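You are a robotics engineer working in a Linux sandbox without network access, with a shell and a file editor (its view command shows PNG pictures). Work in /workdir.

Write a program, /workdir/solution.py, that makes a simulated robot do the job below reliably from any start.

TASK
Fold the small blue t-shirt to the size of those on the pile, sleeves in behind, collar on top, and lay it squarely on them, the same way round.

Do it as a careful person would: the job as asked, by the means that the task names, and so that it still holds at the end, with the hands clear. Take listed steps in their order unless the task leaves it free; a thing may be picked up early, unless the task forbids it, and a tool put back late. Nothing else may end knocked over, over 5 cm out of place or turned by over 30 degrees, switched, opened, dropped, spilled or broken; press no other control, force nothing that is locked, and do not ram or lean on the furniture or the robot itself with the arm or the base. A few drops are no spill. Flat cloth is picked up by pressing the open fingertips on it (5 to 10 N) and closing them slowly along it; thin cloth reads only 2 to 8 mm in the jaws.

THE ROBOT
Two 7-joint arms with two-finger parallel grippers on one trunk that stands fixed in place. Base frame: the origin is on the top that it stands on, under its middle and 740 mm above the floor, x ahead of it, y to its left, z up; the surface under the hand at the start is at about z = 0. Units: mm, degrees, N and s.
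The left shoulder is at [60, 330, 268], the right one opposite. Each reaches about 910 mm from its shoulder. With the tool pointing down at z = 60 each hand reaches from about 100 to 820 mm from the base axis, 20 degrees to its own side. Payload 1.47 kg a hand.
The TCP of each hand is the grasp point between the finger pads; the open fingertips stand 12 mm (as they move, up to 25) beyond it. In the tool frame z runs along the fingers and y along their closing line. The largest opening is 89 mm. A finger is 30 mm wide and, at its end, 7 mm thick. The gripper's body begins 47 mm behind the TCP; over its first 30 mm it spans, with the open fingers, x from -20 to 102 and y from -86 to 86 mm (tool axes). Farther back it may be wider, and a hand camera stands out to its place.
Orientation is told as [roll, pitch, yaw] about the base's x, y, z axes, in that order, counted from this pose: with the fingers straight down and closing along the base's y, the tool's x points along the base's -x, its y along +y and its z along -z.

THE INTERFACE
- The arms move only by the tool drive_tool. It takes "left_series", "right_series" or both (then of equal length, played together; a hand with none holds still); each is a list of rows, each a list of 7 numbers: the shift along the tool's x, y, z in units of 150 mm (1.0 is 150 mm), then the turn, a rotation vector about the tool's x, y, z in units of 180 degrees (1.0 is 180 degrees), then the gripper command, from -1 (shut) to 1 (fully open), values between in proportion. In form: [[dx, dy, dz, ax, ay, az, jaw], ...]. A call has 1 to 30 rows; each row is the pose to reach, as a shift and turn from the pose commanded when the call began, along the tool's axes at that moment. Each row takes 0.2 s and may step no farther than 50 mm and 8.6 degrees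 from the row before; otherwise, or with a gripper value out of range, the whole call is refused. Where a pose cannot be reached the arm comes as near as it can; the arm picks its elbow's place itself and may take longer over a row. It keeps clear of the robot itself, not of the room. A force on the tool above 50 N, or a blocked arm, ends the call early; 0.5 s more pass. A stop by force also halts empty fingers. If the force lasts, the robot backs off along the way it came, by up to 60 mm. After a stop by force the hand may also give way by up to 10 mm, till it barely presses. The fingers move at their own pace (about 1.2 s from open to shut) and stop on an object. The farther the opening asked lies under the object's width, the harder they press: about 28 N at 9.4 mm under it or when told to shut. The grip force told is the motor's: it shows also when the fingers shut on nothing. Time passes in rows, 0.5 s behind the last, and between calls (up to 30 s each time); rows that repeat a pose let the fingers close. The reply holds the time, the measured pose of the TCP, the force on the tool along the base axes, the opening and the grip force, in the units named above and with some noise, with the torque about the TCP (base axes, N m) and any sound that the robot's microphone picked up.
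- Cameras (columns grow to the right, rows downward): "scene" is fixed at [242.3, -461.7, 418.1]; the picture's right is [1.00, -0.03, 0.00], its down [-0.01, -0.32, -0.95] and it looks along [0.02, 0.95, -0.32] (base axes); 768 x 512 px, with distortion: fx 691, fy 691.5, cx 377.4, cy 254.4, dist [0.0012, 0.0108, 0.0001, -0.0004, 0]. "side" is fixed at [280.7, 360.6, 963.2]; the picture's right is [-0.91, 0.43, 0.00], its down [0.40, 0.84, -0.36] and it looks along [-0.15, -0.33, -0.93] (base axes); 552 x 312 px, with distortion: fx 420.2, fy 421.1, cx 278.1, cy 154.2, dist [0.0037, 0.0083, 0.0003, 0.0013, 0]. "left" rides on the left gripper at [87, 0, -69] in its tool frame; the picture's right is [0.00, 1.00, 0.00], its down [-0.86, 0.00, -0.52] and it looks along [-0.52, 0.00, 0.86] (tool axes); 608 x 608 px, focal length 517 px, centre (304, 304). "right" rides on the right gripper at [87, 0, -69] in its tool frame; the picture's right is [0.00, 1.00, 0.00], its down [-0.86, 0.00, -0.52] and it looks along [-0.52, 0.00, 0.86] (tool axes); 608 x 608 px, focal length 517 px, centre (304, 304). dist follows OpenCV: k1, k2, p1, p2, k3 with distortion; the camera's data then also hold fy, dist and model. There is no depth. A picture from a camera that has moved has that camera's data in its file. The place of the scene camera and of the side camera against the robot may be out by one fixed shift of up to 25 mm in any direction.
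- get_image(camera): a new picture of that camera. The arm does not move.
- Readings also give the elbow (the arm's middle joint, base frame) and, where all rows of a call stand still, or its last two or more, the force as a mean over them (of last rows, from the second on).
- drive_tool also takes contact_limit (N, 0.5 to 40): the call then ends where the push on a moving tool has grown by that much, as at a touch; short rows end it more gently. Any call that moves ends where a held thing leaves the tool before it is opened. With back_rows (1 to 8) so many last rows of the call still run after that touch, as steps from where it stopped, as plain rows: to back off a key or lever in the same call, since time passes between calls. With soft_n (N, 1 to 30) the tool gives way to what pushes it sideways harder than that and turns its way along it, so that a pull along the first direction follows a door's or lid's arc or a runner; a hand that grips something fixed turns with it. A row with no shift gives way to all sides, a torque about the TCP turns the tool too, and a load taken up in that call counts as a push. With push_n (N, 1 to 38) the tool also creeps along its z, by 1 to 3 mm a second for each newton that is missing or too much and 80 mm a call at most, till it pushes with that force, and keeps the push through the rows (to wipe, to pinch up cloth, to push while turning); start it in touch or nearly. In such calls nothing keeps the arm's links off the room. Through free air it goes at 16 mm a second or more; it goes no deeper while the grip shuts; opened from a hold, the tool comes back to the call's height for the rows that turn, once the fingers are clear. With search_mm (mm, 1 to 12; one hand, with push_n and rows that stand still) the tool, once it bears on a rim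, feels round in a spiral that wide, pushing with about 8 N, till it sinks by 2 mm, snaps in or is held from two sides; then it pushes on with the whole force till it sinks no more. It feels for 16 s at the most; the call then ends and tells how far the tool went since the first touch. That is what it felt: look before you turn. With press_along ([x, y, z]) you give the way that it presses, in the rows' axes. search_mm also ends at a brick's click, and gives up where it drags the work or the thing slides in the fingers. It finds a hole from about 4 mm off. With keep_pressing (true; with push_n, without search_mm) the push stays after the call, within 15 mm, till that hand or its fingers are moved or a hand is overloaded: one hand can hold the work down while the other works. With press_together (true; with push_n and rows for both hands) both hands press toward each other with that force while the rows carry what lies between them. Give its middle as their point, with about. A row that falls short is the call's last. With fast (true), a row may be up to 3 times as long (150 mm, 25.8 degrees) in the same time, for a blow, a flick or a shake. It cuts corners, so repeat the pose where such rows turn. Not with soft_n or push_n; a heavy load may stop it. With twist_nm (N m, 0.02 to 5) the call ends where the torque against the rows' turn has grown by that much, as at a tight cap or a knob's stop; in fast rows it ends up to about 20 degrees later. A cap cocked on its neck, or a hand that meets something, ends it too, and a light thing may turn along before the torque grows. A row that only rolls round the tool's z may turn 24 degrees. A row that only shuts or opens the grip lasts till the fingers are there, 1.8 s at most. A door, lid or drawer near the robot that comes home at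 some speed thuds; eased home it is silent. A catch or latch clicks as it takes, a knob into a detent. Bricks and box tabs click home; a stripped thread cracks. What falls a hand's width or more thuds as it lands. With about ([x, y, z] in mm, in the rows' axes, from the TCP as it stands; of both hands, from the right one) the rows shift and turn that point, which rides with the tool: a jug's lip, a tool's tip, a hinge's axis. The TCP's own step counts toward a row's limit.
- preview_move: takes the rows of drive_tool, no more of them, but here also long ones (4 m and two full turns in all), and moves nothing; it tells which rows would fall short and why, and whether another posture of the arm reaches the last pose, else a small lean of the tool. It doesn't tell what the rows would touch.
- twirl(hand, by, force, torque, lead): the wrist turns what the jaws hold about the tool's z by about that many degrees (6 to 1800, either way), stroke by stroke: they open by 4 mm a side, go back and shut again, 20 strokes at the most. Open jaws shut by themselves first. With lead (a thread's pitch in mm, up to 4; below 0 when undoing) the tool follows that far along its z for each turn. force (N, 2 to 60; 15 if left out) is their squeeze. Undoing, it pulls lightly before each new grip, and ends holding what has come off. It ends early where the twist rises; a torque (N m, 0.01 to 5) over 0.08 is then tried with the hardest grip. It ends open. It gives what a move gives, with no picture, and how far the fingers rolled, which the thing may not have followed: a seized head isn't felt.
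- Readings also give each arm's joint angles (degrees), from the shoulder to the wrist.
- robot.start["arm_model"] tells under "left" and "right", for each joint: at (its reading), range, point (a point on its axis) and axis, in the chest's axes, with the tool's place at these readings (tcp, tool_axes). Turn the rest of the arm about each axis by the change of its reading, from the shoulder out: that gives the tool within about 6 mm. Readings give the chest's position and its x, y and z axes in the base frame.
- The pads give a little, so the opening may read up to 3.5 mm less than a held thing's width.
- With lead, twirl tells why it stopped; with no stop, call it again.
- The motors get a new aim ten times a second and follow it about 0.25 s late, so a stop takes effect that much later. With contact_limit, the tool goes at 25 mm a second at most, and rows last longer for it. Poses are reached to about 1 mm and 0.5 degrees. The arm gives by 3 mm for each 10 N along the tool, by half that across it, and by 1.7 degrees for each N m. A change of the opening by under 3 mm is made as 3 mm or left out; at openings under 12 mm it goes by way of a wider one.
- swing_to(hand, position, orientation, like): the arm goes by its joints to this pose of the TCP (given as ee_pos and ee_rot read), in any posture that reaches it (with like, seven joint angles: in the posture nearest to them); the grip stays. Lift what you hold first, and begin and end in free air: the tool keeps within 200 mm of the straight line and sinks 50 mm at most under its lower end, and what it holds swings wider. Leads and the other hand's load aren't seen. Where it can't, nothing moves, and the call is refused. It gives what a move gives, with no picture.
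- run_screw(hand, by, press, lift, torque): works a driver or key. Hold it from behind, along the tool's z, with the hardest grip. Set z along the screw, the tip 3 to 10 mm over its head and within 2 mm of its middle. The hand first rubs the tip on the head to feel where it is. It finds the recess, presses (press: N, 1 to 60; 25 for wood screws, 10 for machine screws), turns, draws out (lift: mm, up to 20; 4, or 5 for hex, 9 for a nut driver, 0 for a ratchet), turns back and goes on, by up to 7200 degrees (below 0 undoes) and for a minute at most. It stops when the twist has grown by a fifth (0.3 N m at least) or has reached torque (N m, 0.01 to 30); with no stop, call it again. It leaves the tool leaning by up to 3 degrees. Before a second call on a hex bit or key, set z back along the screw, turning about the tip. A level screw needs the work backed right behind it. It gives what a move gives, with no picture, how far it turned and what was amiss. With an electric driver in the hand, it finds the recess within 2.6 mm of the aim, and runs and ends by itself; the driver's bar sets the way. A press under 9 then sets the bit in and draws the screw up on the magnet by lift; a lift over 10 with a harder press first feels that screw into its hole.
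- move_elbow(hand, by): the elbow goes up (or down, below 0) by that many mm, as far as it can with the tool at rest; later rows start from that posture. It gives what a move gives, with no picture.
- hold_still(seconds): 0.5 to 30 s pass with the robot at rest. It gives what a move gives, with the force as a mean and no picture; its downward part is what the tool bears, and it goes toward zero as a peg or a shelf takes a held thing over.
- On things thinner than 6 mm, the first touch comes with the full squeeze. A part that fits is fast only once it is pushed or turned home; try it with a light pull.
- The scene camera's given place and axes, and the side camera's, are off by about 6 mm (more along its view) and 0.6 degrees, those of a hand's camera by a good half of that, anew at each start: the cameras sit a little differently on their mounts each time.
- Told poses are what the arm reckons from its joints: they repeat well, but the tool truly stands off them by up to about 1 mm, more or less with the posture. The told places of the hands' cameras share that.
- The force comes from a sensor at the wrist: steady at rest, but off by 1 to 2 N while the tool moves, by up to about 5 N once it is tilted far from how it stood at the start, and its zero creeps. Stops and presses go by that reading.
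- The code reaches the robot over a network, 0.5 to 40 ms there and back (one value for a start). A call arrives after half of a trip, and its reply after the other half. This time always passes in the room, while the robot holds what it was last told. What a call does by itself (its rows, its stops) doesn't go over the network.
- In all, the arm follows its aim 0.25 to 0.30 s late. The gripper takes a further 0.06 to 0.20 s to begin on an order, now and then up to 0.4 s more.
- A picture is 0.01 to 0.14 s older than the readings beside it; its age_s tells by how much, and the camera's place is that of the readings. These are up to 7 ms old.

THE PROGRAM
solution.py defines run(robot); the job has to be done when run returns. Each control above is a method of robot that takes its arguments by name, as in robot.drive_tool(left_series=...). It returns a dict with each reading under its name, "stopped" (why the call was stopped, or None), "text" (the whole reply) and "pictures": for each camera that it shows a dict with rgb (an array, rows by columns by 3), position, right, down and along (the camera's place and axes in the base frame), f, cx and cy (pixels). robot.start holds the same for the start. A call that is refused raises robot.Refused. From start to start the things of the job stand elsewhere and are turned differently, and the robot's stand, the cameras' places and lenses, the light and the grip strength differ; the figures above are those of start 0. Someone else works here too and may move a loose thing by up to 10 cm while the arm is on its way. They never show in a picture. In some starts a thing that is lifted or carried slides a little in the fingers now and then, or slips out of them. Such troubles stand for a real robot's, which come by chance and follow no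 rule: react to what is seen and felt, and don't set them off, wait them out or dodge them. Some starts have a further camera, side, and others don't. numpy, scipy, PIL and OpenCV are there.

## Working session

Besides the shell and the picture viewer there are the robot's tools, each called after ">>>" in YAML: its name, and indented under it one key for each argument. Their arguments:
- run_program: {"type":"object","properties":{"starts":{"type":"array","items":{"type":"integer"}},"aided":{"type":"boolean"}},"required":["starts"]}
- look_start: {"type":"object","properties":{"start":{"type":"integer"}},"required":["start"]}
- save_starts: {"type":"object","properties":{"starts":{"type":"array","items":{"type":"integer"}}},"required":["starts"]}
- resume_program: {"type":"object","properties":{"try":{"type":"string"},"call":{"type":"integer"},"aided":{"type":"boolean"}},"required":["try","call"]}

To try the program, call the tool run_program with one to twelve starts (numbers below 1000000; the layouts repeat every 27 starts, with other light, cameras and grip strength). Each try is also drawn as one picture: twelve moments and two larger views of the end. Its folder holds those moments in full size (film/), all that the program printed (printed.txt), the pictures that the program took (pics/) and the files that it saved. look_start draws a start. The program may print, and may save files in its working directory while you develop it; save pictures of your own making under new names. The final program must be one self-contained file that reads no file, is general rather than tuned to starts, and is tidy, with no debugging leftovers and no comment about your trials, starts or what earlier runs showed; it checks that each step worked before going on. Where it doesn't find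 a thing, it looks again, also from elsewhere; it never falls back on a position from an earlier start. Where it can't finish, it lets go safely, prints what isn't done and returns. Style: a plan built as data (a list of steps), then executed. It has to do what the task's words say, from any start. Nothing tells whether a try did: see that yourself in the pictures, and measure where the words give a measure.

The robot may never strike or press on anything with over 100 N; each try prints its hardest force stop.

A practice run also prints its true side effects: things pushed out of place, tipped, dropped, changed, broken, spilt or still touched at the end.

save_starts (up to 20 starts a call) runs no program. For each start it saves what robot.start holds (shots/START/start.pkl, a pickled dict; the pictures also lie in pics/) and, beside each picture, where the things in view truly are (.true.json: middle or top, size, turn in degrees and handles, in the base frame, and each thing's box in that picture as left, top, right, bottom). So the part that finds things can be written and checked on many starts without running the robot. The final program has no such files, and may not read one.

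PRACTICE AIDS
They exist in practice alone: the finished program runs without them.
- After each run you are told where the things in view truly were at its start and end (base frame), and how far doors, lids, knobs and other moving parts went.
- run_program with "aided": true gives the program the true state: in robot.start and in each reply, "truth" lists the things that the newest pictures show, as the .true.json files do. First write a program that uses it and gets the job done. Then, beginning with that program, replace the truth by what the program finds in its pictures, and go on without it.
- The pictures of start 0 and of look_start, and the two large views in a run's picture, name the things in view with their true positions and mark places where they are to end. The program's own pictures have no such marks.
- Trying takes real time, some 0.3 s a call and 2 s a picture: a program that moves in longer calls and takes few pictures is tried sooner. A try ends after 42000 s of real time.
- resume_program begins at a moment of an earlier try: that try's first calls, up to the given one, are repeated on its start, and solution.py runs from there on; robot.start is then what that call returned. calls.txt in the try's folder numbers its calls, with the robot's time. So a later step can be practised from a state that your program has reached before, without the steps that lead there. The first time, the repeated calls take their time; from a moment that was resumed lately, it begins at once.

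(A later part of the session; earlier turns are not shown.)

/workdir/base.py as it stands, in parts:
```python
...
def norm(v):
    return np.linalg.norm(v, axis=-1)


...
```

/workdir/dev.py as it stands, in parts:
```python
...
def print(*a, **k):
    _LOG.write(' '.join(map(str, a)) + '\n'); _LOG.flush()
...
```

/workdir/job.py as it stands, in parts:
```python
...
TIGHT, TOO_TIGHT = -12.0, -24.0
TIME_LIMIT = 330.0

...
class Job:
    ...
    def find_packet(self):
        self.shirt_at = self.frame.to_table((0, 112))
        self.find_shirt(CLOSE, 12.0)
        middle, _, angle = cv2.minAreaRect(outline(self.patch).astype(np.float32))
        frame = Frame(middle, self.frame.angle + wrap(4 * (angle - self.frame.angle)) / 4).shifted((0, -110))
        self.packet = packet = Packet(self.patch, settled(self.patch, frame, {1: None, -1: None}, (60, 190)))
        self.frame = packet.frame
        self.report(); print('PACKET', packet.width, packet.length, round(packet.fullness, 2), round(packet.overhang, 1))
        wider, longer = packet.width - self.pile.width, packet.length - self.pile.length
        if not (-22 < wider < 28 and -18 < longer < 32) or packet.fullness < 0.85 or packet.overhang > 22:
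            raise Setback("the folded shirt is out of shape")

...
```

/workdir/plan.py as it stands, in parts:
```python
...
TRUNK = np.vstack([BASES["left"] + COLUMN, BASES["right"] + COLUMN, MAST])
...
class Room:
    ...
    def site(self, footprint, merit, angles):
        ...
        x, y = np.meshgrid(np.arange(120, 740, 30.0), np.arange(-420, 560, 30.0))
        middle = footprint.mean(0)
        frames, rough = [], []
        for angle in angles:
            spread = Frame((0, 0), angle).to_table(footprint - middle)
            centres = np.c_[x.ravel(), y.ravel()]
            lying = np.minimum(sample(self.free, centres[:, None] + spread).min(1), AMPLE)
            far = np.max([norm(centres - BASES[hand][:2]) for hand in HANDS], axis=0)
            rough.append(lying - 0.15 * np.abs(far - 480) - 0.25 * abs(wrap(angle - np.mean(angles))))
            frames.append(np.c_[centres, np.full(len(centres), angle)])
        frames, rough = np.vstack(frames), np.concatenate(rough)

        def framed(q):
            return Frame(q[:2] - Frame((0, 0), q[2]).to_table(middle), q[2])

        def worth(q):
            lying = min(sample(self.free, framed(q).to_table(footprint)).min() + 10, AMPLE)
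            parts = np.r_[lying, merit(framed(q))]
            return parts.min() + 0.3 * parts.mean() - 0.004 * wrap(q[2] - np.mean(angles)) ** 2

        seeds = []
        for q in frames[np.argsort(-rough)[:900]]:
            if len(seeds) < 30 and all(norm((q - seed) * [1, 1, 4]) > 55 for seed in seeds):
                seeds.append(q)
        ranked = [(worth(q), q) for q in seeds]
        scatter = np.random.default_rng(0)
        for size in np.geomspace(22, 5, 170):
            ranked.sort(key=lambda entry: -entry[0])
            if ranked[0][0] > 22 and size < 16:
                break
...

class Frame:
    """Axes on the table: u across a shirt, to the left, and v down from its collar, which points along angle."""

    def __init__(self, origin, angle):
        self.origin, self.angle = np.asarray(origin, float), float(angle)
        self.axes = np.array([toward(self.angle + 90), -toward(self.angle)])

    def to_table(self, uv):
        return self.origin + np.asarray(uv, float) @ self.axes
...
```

```bash
cd /workdir; grep -h 'PACKET\|^FRAME' tmp/log10.txt | tail -2 | cut -c1-250; grep -h 'PACKET\|^FRAME' tmp/log16.txt | tail -2 | cut -c1-250;  grep -h 'PACKET\|FINAL\|PILE' tmp/log24.txt tmp/log11.txt
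```

```text
FRAME [ 606.8 -134. ] -15.3 L [  87.   85.   85.   83. -299. -299. -299. -299.] R [  87.   87.   85.   83. -299. -299. -299. -299.] top [25. 17.  1.  9. 11.  7.  1. 17. 25.] bottom [213. 211. 211. 213. 211. 213. 211. 211. 211.]
PACKET 170.0 211.0 0.95 2.2
FRAME [333.9 129.8] -159.1 L [  89.   87.   83.   83. -299. -299. -299. -299.] R [  87.   85.   85.   85. -299. -299. -299. -299.] top [25. 17.  1.  9. 11.  9.  1. 17. 27.] bottom [209. 213. 211. 213. 211. 211. 211. 211. 213.]
PACKET 170.0 211.0 0.95 2.0
PILE [ 363.  -307.8] 12.967634247861183 187.80241363874492 228.57658522315637 62.251202397368445 1.0080313954196656 wall 776.0
PACKET 172.0 212.0 0.93 2.6
PACKET 172.0 212.0 0.93 2.6
PACKET 170.0 211.0 0.95 2.0
PACKET 170.0 211.0 0.95 2.0
FINAL [  0.1 -10.5] -5.5 pile logo [ -0.4 143.2]
PILE [410.2 -45.5] -3.062522833389363 188.61599284784887 229.93205034687708 61.432099844812114 1.0004412851851685 wall 776.0
PACKET 170.0 211.0 0.95 2.1
```

```bash
cd /workdir; python3 - <<'E'
s=open('job.py').read()
s=s.replace("-18 < longer < 32","-20 < longer < 30")
open('job.py','w').write(s)
s=open('plan.py').read()
a=s.index("        seeds = []\n"); b=s.index("class Frame:")
s=s[:a]+'''        ranked, scatter = [], np.random.default_rng(0)
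        for q in frames[np.argsort(-rough)[:1500]]:
            if len(ranked) < 70 and all(norm((q - seed) * [1, 1, 4]) > 55 for _, seed in ranked):
                ranked.append((worth(q), q))
        for size in np.geomspace(24, 4, 330):
            ranked.sort(key=lambda entry: -entry[0])
            if ranked[0][0] > 24 and size < 19:
                break
            q = ranked[scatter.integers(1 + size // 2)][1] + size * scatter.normal(size=3) * [1, 1, 0.3]
            ranked.append((worth(q), q))
        return framed(max(ranked, key=lambda entry: entry[0])[1])


'''+s[b:]
open('plan.py','w').write(s)
E
cat > var.py <<'E'
VARIANTS = {24: {'redo': 1, 'limit': 300}, 12: {'one': 1}, 18: {'taper': 15}, 21: {'single': 1}, 22: {'cuffz': 24, 'taper': 15}, 3: {'single': 1, 'out': -6},
            10: {'out': -6}, 9: {}, 15: {}, 0: {}, 11: {}, 5: {}}
E
sed -i 's/^TIME_LIMIT = 330.0/TIME_LIMIT = 230.0/' job.py
./mk.sh base.py top.py plan.py folds.py job.py var.py
(python3 tmp/t5.py 10 15 11 > tmp/a.txt &  python3 tmp/t5.py 5 0 16 > tmp/b.txt; wait); cat tmp/a.txt tmp/b.txt | cut -c1-330
cat > sm.py <<'E'
"""sm.py RUN starts: one-line digest of each log"""
import sys,re
for s in sys.argv[2:]:
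    out=[]
    for l in open(f'/workdir/runs/{sys.argv[1]}_start{s}/log.txt'):
        l=l.strip()
        if re.match(r'#.* pinch n=(5|13) ',l): out.append('('+' '.join(re.findall(r'\] o([\d.-]+)',l))+')')
        elif l[:4]=='STEP': out.append('|')
        elif l[:5]=='STATE': out.append('s'+l.split()[2]+l.split()[3][0]+' m'+l.split('misfit ')[1].replace(' sleeves ','/'))
        elif l[:4]=='FIT ': out.append('F'+l.split()[1]+('' if l.split()[2]=='0.0' else '!'+l.split()[2]))
        elif l[:4] in('HEM ','SHOU'): out.append(l[0]+l.split()[1]+('up' if l.split()[2]=='True' else ''))
        elif l[:4]=='TIPS': out.append('T')
        elif l[:4]=='LAY ': out.append('L'+l.split()[2])
        elif l[:4] in('MISS','NOWA'): out.append(l.replace(' ',':'))
        elif l[:4]=='PACK' and 'P'+l[6:] not in out: out.append('P'+l[6:])
        elif l[:4]=='FINA': out.append(l.split(' pile')[0])
        elif l[:4] in('NOTE','STOP') and 'changed by as much' not in l: out.append('!!'+re.sub(r'out of reach, approached as far as the arm can: row \d+','',l)[5:120])
        elif l[:7]=='SETBACK' or l[:5]=='CRASH': out.append('<<'+l.split(': ')[-1][-70:]+'>>')
    print(s,' '.join(out))
E
```

```text
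10 cpu 8 sim 114 F:11 L:11.25 F:11 L:11.25 F:25 F:24 F:22 F:25 F:-3 F:[ ['SITE [ 604.7 -161.4] -14.305685483582028 [19.2 21.8 25.  23.7]']
15 cpu 23 sim 117 F:-6 L:-9.33 F:-6 L:-9.17 F:9 F:-6 F:-23 F:22 F:14 F:[ ['SITE [495.3 147.1] 15.435597908795629 [ 1.6 -5.  11.  -3. ]']
11 cpu 25 sim 113 F:-2 L:-5.12 F:-2 L:1.639 N:-271 F:19 F:-2 F:1 F:25 F:16 F:[ ['SITE [637.  176.6] -43.67906850570466 [6.4 2.8 3.8 2.2]']
5 cpu 22 sim 117 F:4 L:4.0 F:4 L:4.0 F:15 N:-164 F:22 F:8 F:22 F:-15 F:[ ['SITE [ 669.4 -220.1] 19.05813028677631 [12.  12.5 15.  10. ]']
0 cpu 24 sim 116 F:-9 L:-14.7 F:-9 L:-12.5 N:-146 F:25 F:-4 F:-4 F:22 F:12 F:[ ['SITE [537.   68.7] -51.42961521484595 [-1.1  1.  -2.5 -3.8]']
16 cpu 27 sim 113 F:4 L:3.302 F:4 L:4.0 N:-142 F:22 F:15 F:8 F:25 F:9 F:[-0.1 ['SITE [669.9 176.9] -21.27788447891667 [12.  12.5 10.  18.5]']
```

```bash
cd /workdir; python3 - <<'E'
s=open('plan.py').read()
a=s.index("        ranked, scatter = [], np.random"); b=s.index("class Frame:")
s=s[:a]+'''        ranked, scatter = [], np.random.default_rng(0)
        for q in frames[np.argsort(-rough)[:1500]]:
            if len(ranked) < 60 and all(norm((q - seed) * [1, 1, 4]) > 55 for _, seed in ranked):
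                ranked.append((worth(q), q))
        for kept, trials, size in ((10, 12, 18), (4, 24, 11), (1, 40, 6)):
            ranked = sorted(ranked, key=lambda entry: -entry[0])[:kept]
            for i, _ in product(range(len(ranked)), range(trials)):
                if max(entry[0] for entry in ranked) < 26:
                    q = ranked[i][1] + size * scatter.normal(size=3) * [1, 1, 0.3]
                    ranked[i] = max(ranked[i], (worth(q), q), key=lambda entry: entry[0])
        return framed(ranked[0][1])


'''+s[b:]
s=s.replace('''            rough.append(lying - 0.15''','''            crowded = np.maximum(135 - norm((centres[:, None] + spread)[:, :, None] - TRUNK[[0, 3, 6], :2]).min((1, 2)), 0)
            rough.append(lying - 0.5 * crowded - 0.15''')
open('plan.py','w').write(s)
E
./mk.sh base.py top.py plan.py folds.py job.py var.py
(python3 tmp/t5.py 10 15 11 9 > tmp/a.txt &  python3 tmp/t5.py 5 0 16 24 > tmp/b.txt; wait); cat tmp/a.txt tmp/b.txt | cut -c1-330
```

```text
10 cpu 18 sim 112 F:11 L:11.25 F:11 L:11.25 F:21 F:25 F:22 F:25 F:-4 F:[ ['SITE [ 593.3 -113.1] -10.635828900428915 [19.2 25.  25.  25. ]']
15 cpu 18 sim 114 F:5 L:2.157 F:5 L:2.360 F:13 F:-6 F:-17 F:22 F:14 F:[ ['SITE [489.5 153.1] 16.33668309888143 [13.2 -7.9 13.1 -3. ]']
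11 cpu 18 sim 114 F:-7 L:-5.81 F:-7 L:3.987 N:-244 F:11 F:-2 F:5 F:22 F:15 F:[ ['SITE [651.6 280.8] -22.257961338358 [ 1.   8.5 -1.   5.2]']
9 cpu 16 sim 114 F:4 L:4.0 F:4 L:4.0 N:-191 F:21 F:11 F:8 F:22 F:19 F:[ ['SITE [653.9 245.4] -19.800924408131216 [12.  11.1  7.5 15. ]']
5 cpu 20 sim 117 F:4 L:4.0 F:4 L:4.0 F:15 N:-155 F:22 F:9 F:22 F:-11 F:[ ['SITE [ 673.4 -210.9] 18.885173296618795 [12.  12.5 15.  10. ]']
0 cpu 18 sim 112 F:4 L:4.0 F:4 L:4.0 F:22 F:7 F:-4 F:22 F:12 F:[ ['SITE [614.5 172.5] -1.0697017302407987 [12.  -1.6 23.8  7.5]']
16 cpu 17 sim 112 F:4 L:4.0 F:4 L:3.983 N:-164 F:22 F:15 F:8 F:25 F:5 F:[ ['SITE [673.5 215.6] -19.277801127586375 [11.7 12.5 10.  15. ]']
24 cpu 14 sim 111 F:11 L:11.25 F:11 L:11.25 F:24 F:25 F:22 F:25 F:13 F:[ ['SITE [592.6 119. ] 9.820567451871291 [19.2 25.  25.  24.4]']
```

```bash
cd /workdir && ls && ls runs | tail -5 && wc -l base.py top.py plan.py folds.py job.py var.py solution.py && cat var.py
```

```text
air.py
base.py
dev.py
e1.py
e2.py
e3.py
e4.py
e5.py
e6.py
e7.py
ex.py
fake.py
folds.py
job.py
kin.py
lib0.py
mk.sh
mv.py
old
old2
old3
pics
plan.py
runs
sheet.py
shots
sm.py
solution.py
start0
stg.py
summ.py
tmp
top.py
tv.py
var.py
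vis0.py
014_start22
014_start24
014_start3
014_start5
014_start9
   234 base.py
   123 top.py
   202 plan.py
   288 folds.py
   513 job.py
     2 var.py
  1409 solution.py
  2771 total
VARIANTS = {24: {'redo': 1, 'limit': 300}, 12: {'one': 1}, 18: {'taper': 15}, 21: {'single': 1}, 22: {'cuffz': 24, 'taper': 15}, 3: {'single': 1, 'out': -6},
            10: {'out': -6}, 9: {}, 15: {}, 0: {}, 11: {}, 5: {}}
```

```bash
cd /workdir && cat base.py
```

```text
import re
from itertools import combinations, permutations, product

import cv2
import numpy as np
from scipy import ndimage
from scipy.optimize import least_squares
from scipy.spatial import cKDTree
from scipy.spatial.transform import Rotation

HANDS = ("left", "right")
SIDE = {"left": 1, "right": -1}
OTHER = {"left": "right", "right": "left"}
TOOL_DOWN = np.diag([-1.0, 1.0, -1.0])
CAMERA_IN_TOOL = np.array([87.0, 0.0, -69.0])
CAMERA_SLANT = 31.1
OPEN = 89.0
BASES = {"left": np.array([60.0, 330.0, 268.0]), "right": np.array([60.0, -330.0, 268.0])}


def norm(v):
    return np.linalg.norm(v, axis=-1)


def unit(v):
    return v / np.maximum(norm(v)[..., None], 1e-9)


def heading(v):
    v = np.asarray(v, float)
    return np.degrees(np.arctan2(v[..., 1], v[..., 0]))


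def toward(angle):
    return np.stack([np.cos(np.radians(angle)), np.sin(np.radians(angle))], -1)


def wrap(angle):
    return (angle + 180.0) % 360.0 - 180.0


def turned(v, angle):
    c, s = toward(angle)
    return np.asarray(v, float) @ np.array([[c, s], [-s, c]])


def tip_length(opening):
    """How far the fingertips stand beyond the TCP."""
    return np.sqrt(55.0 ** 2 - (opening / 2 - 9) ** 2) - 30.0


# A pose is [x, y, z, spin, lean x, lean y, opening]: spin is the heading of the hand's camera
# side, lean the angle from straight down times the way that the fingers point.

def pose(xy, z, spin, lean=(0, 0), opening=0.0):
    return np.array([xy[0], xy[1], z, spin, lean[0], lean[1], opening], float)


def changed(p, xy=None, z=None, spin=None, lean=None, opening=None):
    p = p.copy()
    for where, value in ((slice(0, 2), xy), (2, z), (3, spin), (slice(4, 6), lean), (6, opening)):
        if value is not None:
            p[where] = value
    return p


def axes_of(poses):
    """The tool's axes as columns, for one pose or an array of them."""
    flat = np.radians(np.reshape(poses, (-1, 7)))
    zero = np.zeros(len(flat))
    turn = Rotation.from_rotvec(np.c_[flat[:, 5], -flat[:, 4], zero]) * Rotation.from_rotvec(np.c_[zero, zero, flat[:, 3] + np.pi])
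    return (turn.as_matrix() @ TOOL_DOWN).reshape(np.shape(poses)[:-1] + (3, 3))


def bearing(hand, xy):
    return heading(np.asarray(xy)[..., :2] - BASES[hand][:2])


def eye(position, spin, pitch):
    """Pose that puts the camera at position, looking pitch degrees from straight down, over the fingers."""
    p = pose((0, 0), 0, spin, toward(spin) * (CAMERA_SLANT - pitch), OPEN)
    p[:3] = np.asarray(position, float) - axes_of(p) @ CAMERA_IN_TOOL
    return p


PARKED = {hand: pose((310, 330 * SIDE[hand]), 480, 0, opening=OPEN) for hand in HANDS}
PARKED_JOINTS = [0, -34, 0, 105, 0, 110, 0]


class Setback(Exception):
    """A step did not work out; the shirt has to be spread out anew."""


class Miss(Exception):
    """The fingers caught no cloth; the step can be tried again."""


class Arms:
    """Moves the hands through poses and keeps what was last commanded."""

    def __init__(self, robot):
        self.robot = robot
        self.reply = robot.start
        self.at = {}
        for hand in HANDS:
            opening = self.opening(hand)
            self.at[hand] = pose((0, 0), 0, 0, opening=0.0 if opening < 12 else opening)
            self.adopt(hand)

    def opening(self, hand):
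        return self.reply[hand + "_opening"]

    def force(self, hand):
        return np.array(self.reply[hand + "_ft_force"])

    def position(self, hand):
        return np.array(self.reply[hand + "_ee_pos"], float)

    def adopt(self, hand):
        """Takes the measured pose as the commanded one."""
        turn = Rotation.from_euler("xyz", self.reply[hand + "_ee_rot"], degrees=True).as_matrix()
        z = (turn @ TOOL_DOWN)[:, 2]
        lean = unit(z[:2]) * np.degrees(np.arccos(np.clip(-z[2], -1, 1)))
        upright = cv2.Rodrigues(np.radians([-lean[1], lean[0], 0.0]))[0] @ turn
        place = self.position(hand)
        if self.force(hand)[2] > 3:
            place[2] -= 0.3 * self.force(hand)[2]
        wound = bearing(hand, place) + SIDE[hand] * self.reply[hand + "_joint angles"][6]
        spin = wound + wrap(heading(upright[:, 0]) + 180 - wound)
        self.at[hand] = pose(place, place[2], spin, lean, self.at[hand][6])

    def rows(self, paths, step, turn):
        """Cuts the paths, which pass their way points together, into rows."""
        last = {h: self.at[h] for h in paths}
        rows = {h: [] for h in paths}
        for k in range(max(map(len, paths.values()))):
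            goal = {h: path[min(k, len(path) - 1)] for h, path in paths.items()}
            count = 1
            for h in paths:
                d = goal[h] - last[h]
                angle = np.hypot(d[3], np.linalg.norm(d[4:6]))
                while True:
                    count = max(count, int(np.ceil(max(np.linalg.norm(d[:3]) / step, angle / turn) - 1e-6)))
                    frames = axes_of(np.linspace(last[h], goal[h], count + 1))
                    cosine = min(np.trace(a.T @ b) for a, b in zip(frames, frames[1:])) / 2 - 0.5
                    if cosine > np.cos(np.radians(turn + 0.2)):
                        break
                    count += 1
            for h in paths:
                rows[h] += [last[h] + (goal[h] - last[h]) * i / count for i in range(1, count + 1)]
            last = goal
        return rows

    def series(self, rows, winding=False):
        """Poses as the rows of one call; winding counts their turns on past a half turn."""
        series = {}
        for hand, poses in rows.items():
            poses, frame = np.array(poses), axes_of(self.at[hand])
            turns = Rotation.from_matrix(frame.T @ axes_of(poses)).as_rotvec() / np.pi
            for i in range(1, len(turns) if winding else 0):
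                turns[i] = min((turns[i], turns[i] - 2 * unit(turns[i])), key=lambda turn: norm(turn - turns[i - 1]))
            jaws = np.clip(2 * poses[:, 6] / OPEN - 1, -1, 1)
            series[hand + "_series"] = np.c_[(poses[:, :3] - self.at[hand][:3]) @ frame / 150, turns, jaws].tolist()
        return series

    def shortfall(self, paths):
        """By how many mm and degrees the robot expects to fall short of the paths."""
        rows = {h: poses[:30] for h, poses in self.rows(paths, 600.0, 70.0).items()}
        try:
            text = self.robot.preview_move(**self.series(rows, winding=True))["text"]
        except self.robot.Refused as e:
            print('PREVIEW refused', e)
            return 0.0
        if "fall short" in text: print('PREVIEW', text[:200].replace('\n', ' / '))
        figures = re.findall(r"short by ([\d.]+) mm and ([\d.]+) degrees", text)
        return max([float(mm) + float(degrees) for mm, degrees in figures], default=50.0 * ("fall short" in text))

    def go(self, paths, step=48.0, turn=8.2, **options):
        """Plays the paths (hand: pose or list of poses); returns why it stopped early, or None."""
        rows = self.rows({h: p if isinstance(p, list) else [p] for h, p in paths.items()}, step, turn)
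        for first in range(0, len(next(iter(rows.values()))), 30):
            part = {hand: poses[first:first + 30] for hand, poses in rows.items()}
            self.reply = self.robot.drive_tool(**self.series(part), **options)
            stopped = self.reply["stopped"]
            for hand, poses in part.items():
                self.at[hand] = poses[-1].copy()
                short = f"{hand} hand out of reach" in self.reply["text"]
                if stopped or short or "push_n" in options or norm(self.at[hand][:3] - self.position(hand)) > 8:
                    self.adopt(hand)
            if stopped:
                return stopped
        return None

    def straighten(self, hand):
        """Brings the elbow of a parked arm back into line with its hand."""
        if abs(self.reply[hand + "_elbow"][1] - BASES[hand][1]) > 45 and norm(self.position(hand) - PARKED[hand][:3]) < 20:
            self.reply = self.robot.swing_to(hand=hand, position=PARKED[hand][:3].tolist(), orientation=[0, 0, 180], like=PARKED_JOINTS)
            self.adopt(hand)

    def picture(self, camera):
        return self.robot.get_image(camera=camera)["pictures"][camera]


def project(picture, points):
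    d = np.asarray(points, float) - picture["position"]
    depth = np.maximum(d @ picture["along"], 1e-3)
    return np.stack([picture["cx"] + picture["f"] * (d @ picture["right"]) / depth,
                     picture["cy"] + picture["f"] * (d @ picture["down"]) / depth], -1)


def on_plane(picture, pixels, z):
    pixels = np.asarray(pixels, float)
    rays = (picture["along"] + (pixels[..., :1] - picture["cx"]) / picture["f"] * picture["right"]
            + (pixels[..., 1:] - picture["cy"]) / picture["f"] * picture["down"])
    return (picture["position"] + rays * (z - picture["position"][2]) / rays[..., 2:])[..., :2]


def finger_shade():
    mask = np.zeros((608, 608), np.uint8)
    left = np.array([[0, 445], [30, 383], [92, 383], [128, 495], [92, 608], [0, 608]])
    cv2.fillPoly(mask, [left, np.array([[608, 445], [572, 383], [490, 383], [457, 490], [495, 608], [608, 608]])], 1)
    return mask.astype(bool)


FINGERS = finger_shade()


def disc(radius):
    return cv2.getStructuringElement(cv2.MORPH_ELLIPSE, (2 * radius + 1, 2 * radius + 1))


def blueness(rgb, blur):
    smooth = cv2.GaussianBlur(rgb.astype(np.float32), (0, 0), blur)
    return (smooth[..., 2] - smooth[..., 0]) / (smooth[..., 2] + smooth[..., 0] + 12), smooth.max(2)
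```

>>> run_program:
  starts: [24,12,18,21,22,3,10,9,15,0,11,5]
  aided: true

```text
start 24: the program ran to its end; ended at 327 s after 198 calls; force stops 0; side effects: none; picture: runs/015_start24/film.png
truly, at the start (base frame, mm): small blue t-shirt middle [325.0, 50.0, 26.0], its own corners (two of the hem, then the upper outer ends) [[342.0, 40.0, 1.0], [318.0, 103.0, 1.0], [303.0, 142.0, 5.0], [378.0, -34.0, 1.0]], the middle of its top edge [344.0, 163.0, 1.0], 24% lying open; folded blue t-shirt middle [363.0, -308.0, 52.0], turned -77.0 degrees; folded blue t-shirt middle [368.0, -299.0, 31.0], turned -76.0 degrees; folded blue t-shirt middle [364.0, -305.0, 10.0], turned -79.0 degrees; clothes basket middle [454.0, 510.0, 25.0], turned -90.0 degrees; washing powder box middle [699.0, 520.0, 65.0], turned -85.0 degrees
truly, at the end (base frame, mm): small blue t-shirt middle [418.0, 181.0, 10.0], its own corners (two of the hem, then the upper outer ends) [[576.0, -10.0, 5.0], [331.0, -22.0, 4.0], [234.0, 293.0, 11.0], [486.0, 253.0, 1.0]], the middle of its top edge [448.0, 315.0, 6.0], 69% lying open; folded blue t-shirt middle [363.0, -308.0, 52.0], turned -77.0 degrees

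start 12: the program ran to its end; ended at 240 s after 159 calls; force stops 0; side effects: none; picture: runs/015_start12/film.png
truly, at the start (base frame, mm): small blue t-shirt middle [313.0, -3.0, 26.0], its own corners (two of the hem, then the upper outer ends) [[331.0, -7.0, 1.0], [289.0, 45.0, 1.0], [262.0, 77.0, 5.0], [389.0, -65.0, 1.0]], the middle of its top edge [295.0, 111.0, 1.0], 24% lying open; folded blue t-shirt middle [290.0, -360.0, 52.0], turned -77.0 degrees; folded blue t-shirt middle [296.0, -350.0, 31.0], turned -76.0 degrees; folded blue t-shirt middle [292.0, -356.0, 10.0], turned -79.0 degrees; clothes basket middle [404.0, 460.0, 25.0], turned -90.0 degrees
truly, at the end (base frame, mm): small blue t-shirt middle [352.0, 3.0, 6.0], its own corners (two of the hem, then the upper outer ends) [[492.0, 198.0, 4.0], [599.0, -34.0, 5.0], [425.0, -159.0, 15.0], [153.0, 152.0, 8.0]], the middle of its top edge [194.0, -110.0, 18.0], 83% lying open; folded blue t-shirt middle [290.0, -360.0, 52.0], turned -77.0 degrees

start 18: the program ran to its end; ended at 219 s after 150 calls; force stops 0; side effects: none; picture: runs/015_start18/film.png
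truly, at the start (base frame, mm): small blue t-shirt middle [321.0, 2.0, 26.0], its own corners (two of the hem, then the upper outer ends) [[340.0, 3.0, 1.0], [286.0, 42.0, 1.0], [251.0, 66.0, 5.0], [411.0, -38.0, 1.0]], the middle of its top edge [274.0, 107.0, 1.0], 24% lying open; folded blue t-shirt middle [290.0, -366.0, 52.0], turned -65.0 degrees; folded blue t-shirt middle [292.0, -364.0, 31.0], turned -64.0 degrees; folded blue t-shirt middle [290.0, -371.0, 10.0], turned -66.0 degrees; clothes basket middle [454.0, 510.0, 25.0], turned -90.0 degrees
truly, at the end (base frame, mm): small blue t-shirt middle [280.0, -362.0, 74.0], its own corners (two of the hem, then the upper outer ends) [[272.0, -282.0, 69.0], [331.0, -428.0, 71.0], [400.0, -352.0, 74.0], [299.0, -292.0, 70.0]], the middle of its top edge [387.0, -282.0, 49.0], 34% lying open; folded blue t-shirt middle [289.0, -366.0, 52.0], turned -65.0 degrees

start 21: the program ran to its end; ended at 171 s after 273 calls; force stops 0; side effects: none; picture: runs/015_start21/film.png
truly, at the start (base frame, mm): small blue t-shirt middle [300.0, -40.0, 26.0], its own corners (two of the hem, then the upper outer ends) [[318.0, -45.0, 1.0], [278.0, 9.0, 1.0], [253.0, 42.0, 5.0], [373.0, -106.0, 1.0]], the middle of its top edge [288.0, 74.0, 1.0], 24% lying open; folded blue t-shirt middle [349.0, -353.0, 52.0], turned -67.0 degrees; folded blue t-shirt middle [352.0, -350.0, 31.0], turned -66.0 degrees; folded blue t-shirt middle [350.0, -356.0, 10.0], turned -68.0 degrees; clothes basket middle [454.0, 410.0, 25.0], turned -90.0 degrees
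truly, at the end (base frame, mm): small blue t-shirt middle [469.0, -16.0, 12.0], its own corners (two of the hem, then the upper outer ends) [[600.0, -80.0, 14.0], [527.0, 63.0, 22.0], [477.0, -25.0, 17.0], [469.0, -17.0, 26.0]], the middle of its top edge [598.0, -20.0, 2.0], 32% lying open; clothes basket middle [454.0, 410.0, 25.0], turned -90.0 degrees; washing powder box middle [699.0, 420.0, 65.0], turned -85.0 degrees

start 22: the program ran to its end; ended at 195 s after 134 calls; force stops 0; side effects: none; picture: runs/015_start22/film.png
truly, at the start (base frame, mm): small blue t-shirt middle [327.0, 69.0, 26.0], its own corners (two of the hem, then the upper outer ends) [[344.0, 62.0, 1.0], [309.0, 120.0, 1.0], [287.0, 155.0, 5.0], [394.0, -3.0, 1.0]], the middle of its top edge [324.0, 184.0, 1.0], 24% lying open; folded blue t-shirt middle [367.0, -391.0, 52.0], turned -75.0 degrees; folded blue t-shirt middle [372.0, -383.0, 31.0], turned -73.0 degrees; clothes basket middle [454.0, 510.0, 25.0], turned -90.0 degrees; folded blue t-shirt middle [368.0, -388.0, 10.0], turned -76.0 degrees
truly, at the end (base frame, mm): small blue t-shirt middle [353.0, -392.0, 77.0], its own corners (two of the hem, then the upper outer ends) [[398.0, -316.0, 65.0], [434.0, -434.0, 71.0], [407.0, -367.0, 73.0], [402.0, -408.0, 63.0]], the middle of its top edge [486.0, -361.0, 62.0], 31% lying open; folded blue t-shirt middle [367.0, -391.0, 52.0], turned -74.0 degrees

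start 3: the program ran to its end; ended at 272 s after 188 calls; force stops 0; side effects: none; picture: runs/015_start3/film.png
truly, at the start (base frame, mm): small blue t-shirt middle [343.0, 5.0, 26.0], its own corners (two of the hem, then the upper outer ends) [[358.0, -7.0, 1.0], [342.0, 58.0, 1.0], [331.0, 99.0, 5.0], [386.0, -84.0, 1.0]], the middle of its top edge [375.0, 115.0, 1.0], 24% lying open; folded blue t-shirt middle [378.0, -311.0, 52.0], turned -103.0 degrees; folded blue t-shirt middle [384.0, -314.0, 31.0], turned -102.0 degrees; folded blue t-shirt middle [377.0, -317.0, 10.0], turned -105.0 degrees; clothes basket middle [454.0, 510.0, 25.0], turned -90.0 degrees
truly, at the end (base frame, mm): small blue t-shirt middle [396.0, 33.0, 6.0], its own corners (two of the hem, then the upper outer ends) [[194.0, -135.0, 2.0], [203.0, 37.0, 15.0], [468.0, 59.0, 23.0], [505.0, -106.0, 1.0]], the middle of its top edge [583.0, 90.0, 2.0], 74% lying open; folded blue t-shirt middle [378.0, -311.0, 52.0], turned -103.0 degrees

start 10: the program ran to its end; ended at 262 s after 167 calls; force stops 0; side effects: none; picture: runs/015_start10/film.png
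truly, at the start (base frame, mm): small blue t-shirt middle [346.0, -134.0, 26.0], its own corners (two of the hem, then the upper outer ends) [[360.0, -147.0, 1.0], [351.0, -81.0, 1.0], [346.0, -39.0, 5.0], [378.0, -227.0, 1.0]], the middle of its top edge [391.0, -28.0, 1.0], 24% lying open; folded blue t-shirt middle [232.0, -480.0, 52.0], turned -89.0 degrees; folded blue t-shirt middle [240.0, -474.0, 31.0], turned -88.0 degrees; clothes basket middle [454.0, 310.0, 25.0], turned -90.0 degrees
truly, at the end (base frame, mm): small blue t-shirt middle [211.0, -476.0, 74.0], its own corners (two of the hem, then the upper outer ends) [[252.0, -371.0, 51.0], [244.0, -569.0, 66.0], [306.0, -485.0, 67.0], [245.0, -456.0, 63.0]], the middle of its top edge [357.0, -447.0, 51.0], 36% lying open

start 9: the program ran to its end; ended at 201 s after 134 calls; force stops 0; side effects: none; picture: runs/015_start9/film.png
truly, at the start (base frame, mm): small blue t-shirt middle [403.0, 135.0, 26.0], its own corners (two of the hem, then the upper outer ends) [[420.0, 127.0, 1.0], [388.0, 186.0, 1.0], [367.0, 223.0, 5.0], [466.0, 59.0, 1.0]], the middle of its top edge [406.0, 250.0, 1.0], 24% lying open; folded blue t-shirt middle [435.0, -130.0, 52.0], turned -111.0 degrees; folded blue t-shirt middle [440.0, -128.0, 31.0], turned -110.0 degrees; folded blue t-shirt middle [432.0, -130.0, 10.0], turned -112.0 degrees; clothes basket middle [454.0, 660.0, 25.0], turned -90.0 degrees
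truly, at the end (base frame, mm): small blue t-shirt middle [436.0, -116.0, 70.0], its own corners (two of the hem, then the upper outer ends) [[544.0, -55.0, 33.0], [480.0, -205.0, 79.0], [430.0, -177.0, 71.0], [478.0, -127.0, 75.0]], the middle of its top edge [552.0, -160.0, 58.0], 35% lying open

start 15: the program ran to its end; ended at 236 s after 203 calls; force stops 0; side effects: none; picture: runs/015_start15/film.png
truly, at the start (base frame, mm): small blue t-shirt middle [162.0, 74.0, 26.0], its own corners (two of the hem, then the upper outer ends) [[179.0, 65.0, 1.0], [153.0, 127.0, 1.0], [136.0, 165.0, 5.0], [218.0, -7.0, 1.0]], the middle of its top edge [177.0, 188.0, 1.0], 24% lying open; folded blue t-shirt middle [280.0, -231.0, 52.0], turned -99.0 degrees; folded blue t-shirt middle [285.0, -233.0, 31.0], turned -98.0 degrees; folded blue t-shirt middle [279.0, -240.0, 10.0], turned -101.0 degrees; washing powder box middle [499.0, 520.0, 65.0], turned -85.0 degrees
truly, at the end (base frame, mm): small blue t-shirt middle [306.0, 106.0, 4.0], its own corners (two of the hem, then the upper outer ends) [[135.0, -112.0, 2.0], [54.0, 186.0, 11.0], [332.0, 306.0, 1.0], [434.0, -13.0, 1.0]], the middle of its top edge [492.0, 161.0, 2.0], 92% lying open; folded blue t-shirt middle [280.0, -231.0, 52.0], turned -99.0 degrees

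start 0: the program ran to its end; ended at 238 s after 151 calls; force stops 0; side effects: none; picture: runs/015_start0/film.png
truly, at the start (base frame, mm): small blue t-shirt middle [292.0, 147.0, 26.0], its own corners (two of the hem, then the upper outer ends) [[309.0, 139.0, 1.0], [279.0, 199.0, 1.0], [260.0, 237.0, 5.0], [353.0, 70.0, 1.0]], the middle of its top edge [299.0, 262.0, 1.0], 24% lying open; folded blue t-shirt middle [315.0, -107.0, 52.0], turned -70.0 degrees; clothes basket middle [354.0, 660.0, 25.0], turned -90.0 degrees; folded blue t-shirt middle [318.0, -103.0, 31.0], turned -68.0 degrees; folded blue t-shirt middle [316.0, -109.0, 10.0], turned -71.0 degrees; washing powder box middle [599.0, 670.0, 65.0], turned -85.0 degrees
truly, at the end (base frame, mm): small blue t-shirt middle [400.0, 198.0, 6.0], its own corners (two of the hem, then the upper outer ends) [[169.0, 84.0, 3.0], [183.0, 273.0, 17.0], [461.0, 264.0, 17.0], [493.0, -13.0, 7.0]], the middle of its top edge [593.0, 220.0, 2.0], 74% lying open

start 11: the program ran to its end; ended at 255 s after 163 calls; force stops 0; side effects: none; picture: runs/015_start11/film.png
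truly, at the start (base frame, mm): small blue t-shirt middle [419.0, 197.0, 26.0], its own corners (two of the hem, then the upper outer ends) [[433.0, 184.0, 1.0], [425.0, 250.0, 1.0], [419.0, 292.0, 5.0], [450.0, 104.0, 1.0]], the middle of its top edge [465.0, 303.0, 1.0], 24% lying open; folded blue t-shirt middle [410.0, -46.0, 52.0], turned -93.0 degrees; folded blue t-shirt middle [415.0, -43.0, 31.0], turned -92.0 degrees; folded blue t-shirt middle [409.0, -51.0, 10.0], turned -94.0 degrees; clothes basket middle [454.0, 710.0, 25.0], turned -90.0 degrees
truly, at the end (base frame, mm): small blue t-shirt middle [399.0, -29.0, 72.0], its own corners (two of the hem, then the upper outer ends) [[490.0, 39.0, 65.0], [421.0, -75.0, 75.0], [467.0, -50.0, 69.0], [511.0, 31.0, 67.0]], the middle of its top edge [533.0, -29.0, 58.0], 34% lying open

start 5: the program ran to its end; ended at 215 s after 144 calls; force stops 0; side effects: none; picture: runs/015_start5/film.png
truly, at the start (base frame, mm): small blue t-shirt middle [401.0, 285.0, 26.0], its own corners (two of the hem, then the upper outer ends) [[419.0, 282.0, 1.0], [373.0, 331.0, 1.0], [344.0, 361.0, 5.0], [481.0, 228.0, 1.0]], the middle of its top edge [374.0, 397.0, 1.0], 24% lying open; folded blue t-shirt middle [231.0, 9.0, 52.0], turned -117.0 degrees; folded blue t-shirt middle [236.0, 15.0, 31.0], turned -116.0 degrees; clothes basket middle [454.0, 760.0, 25.0], turned -90.0 degrees; folded blue t-shirt middle [228.0, 12.0, 10.0], turned -118.0 degrees
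truly, at the end (base frame, mm): small blue t-shirt middle [240.0, 23.0, 73.0], its own corners (two of the hem, then the upper outer ends) [[347.0, 71.0, 28.0], [241.0, -58.0, 78.0], [264.0, 8.0, 71.0], [344.0, -9.0, 64.0]], the middle of its top edge [354.0, -33.0, 45.0], 33% lying open
```

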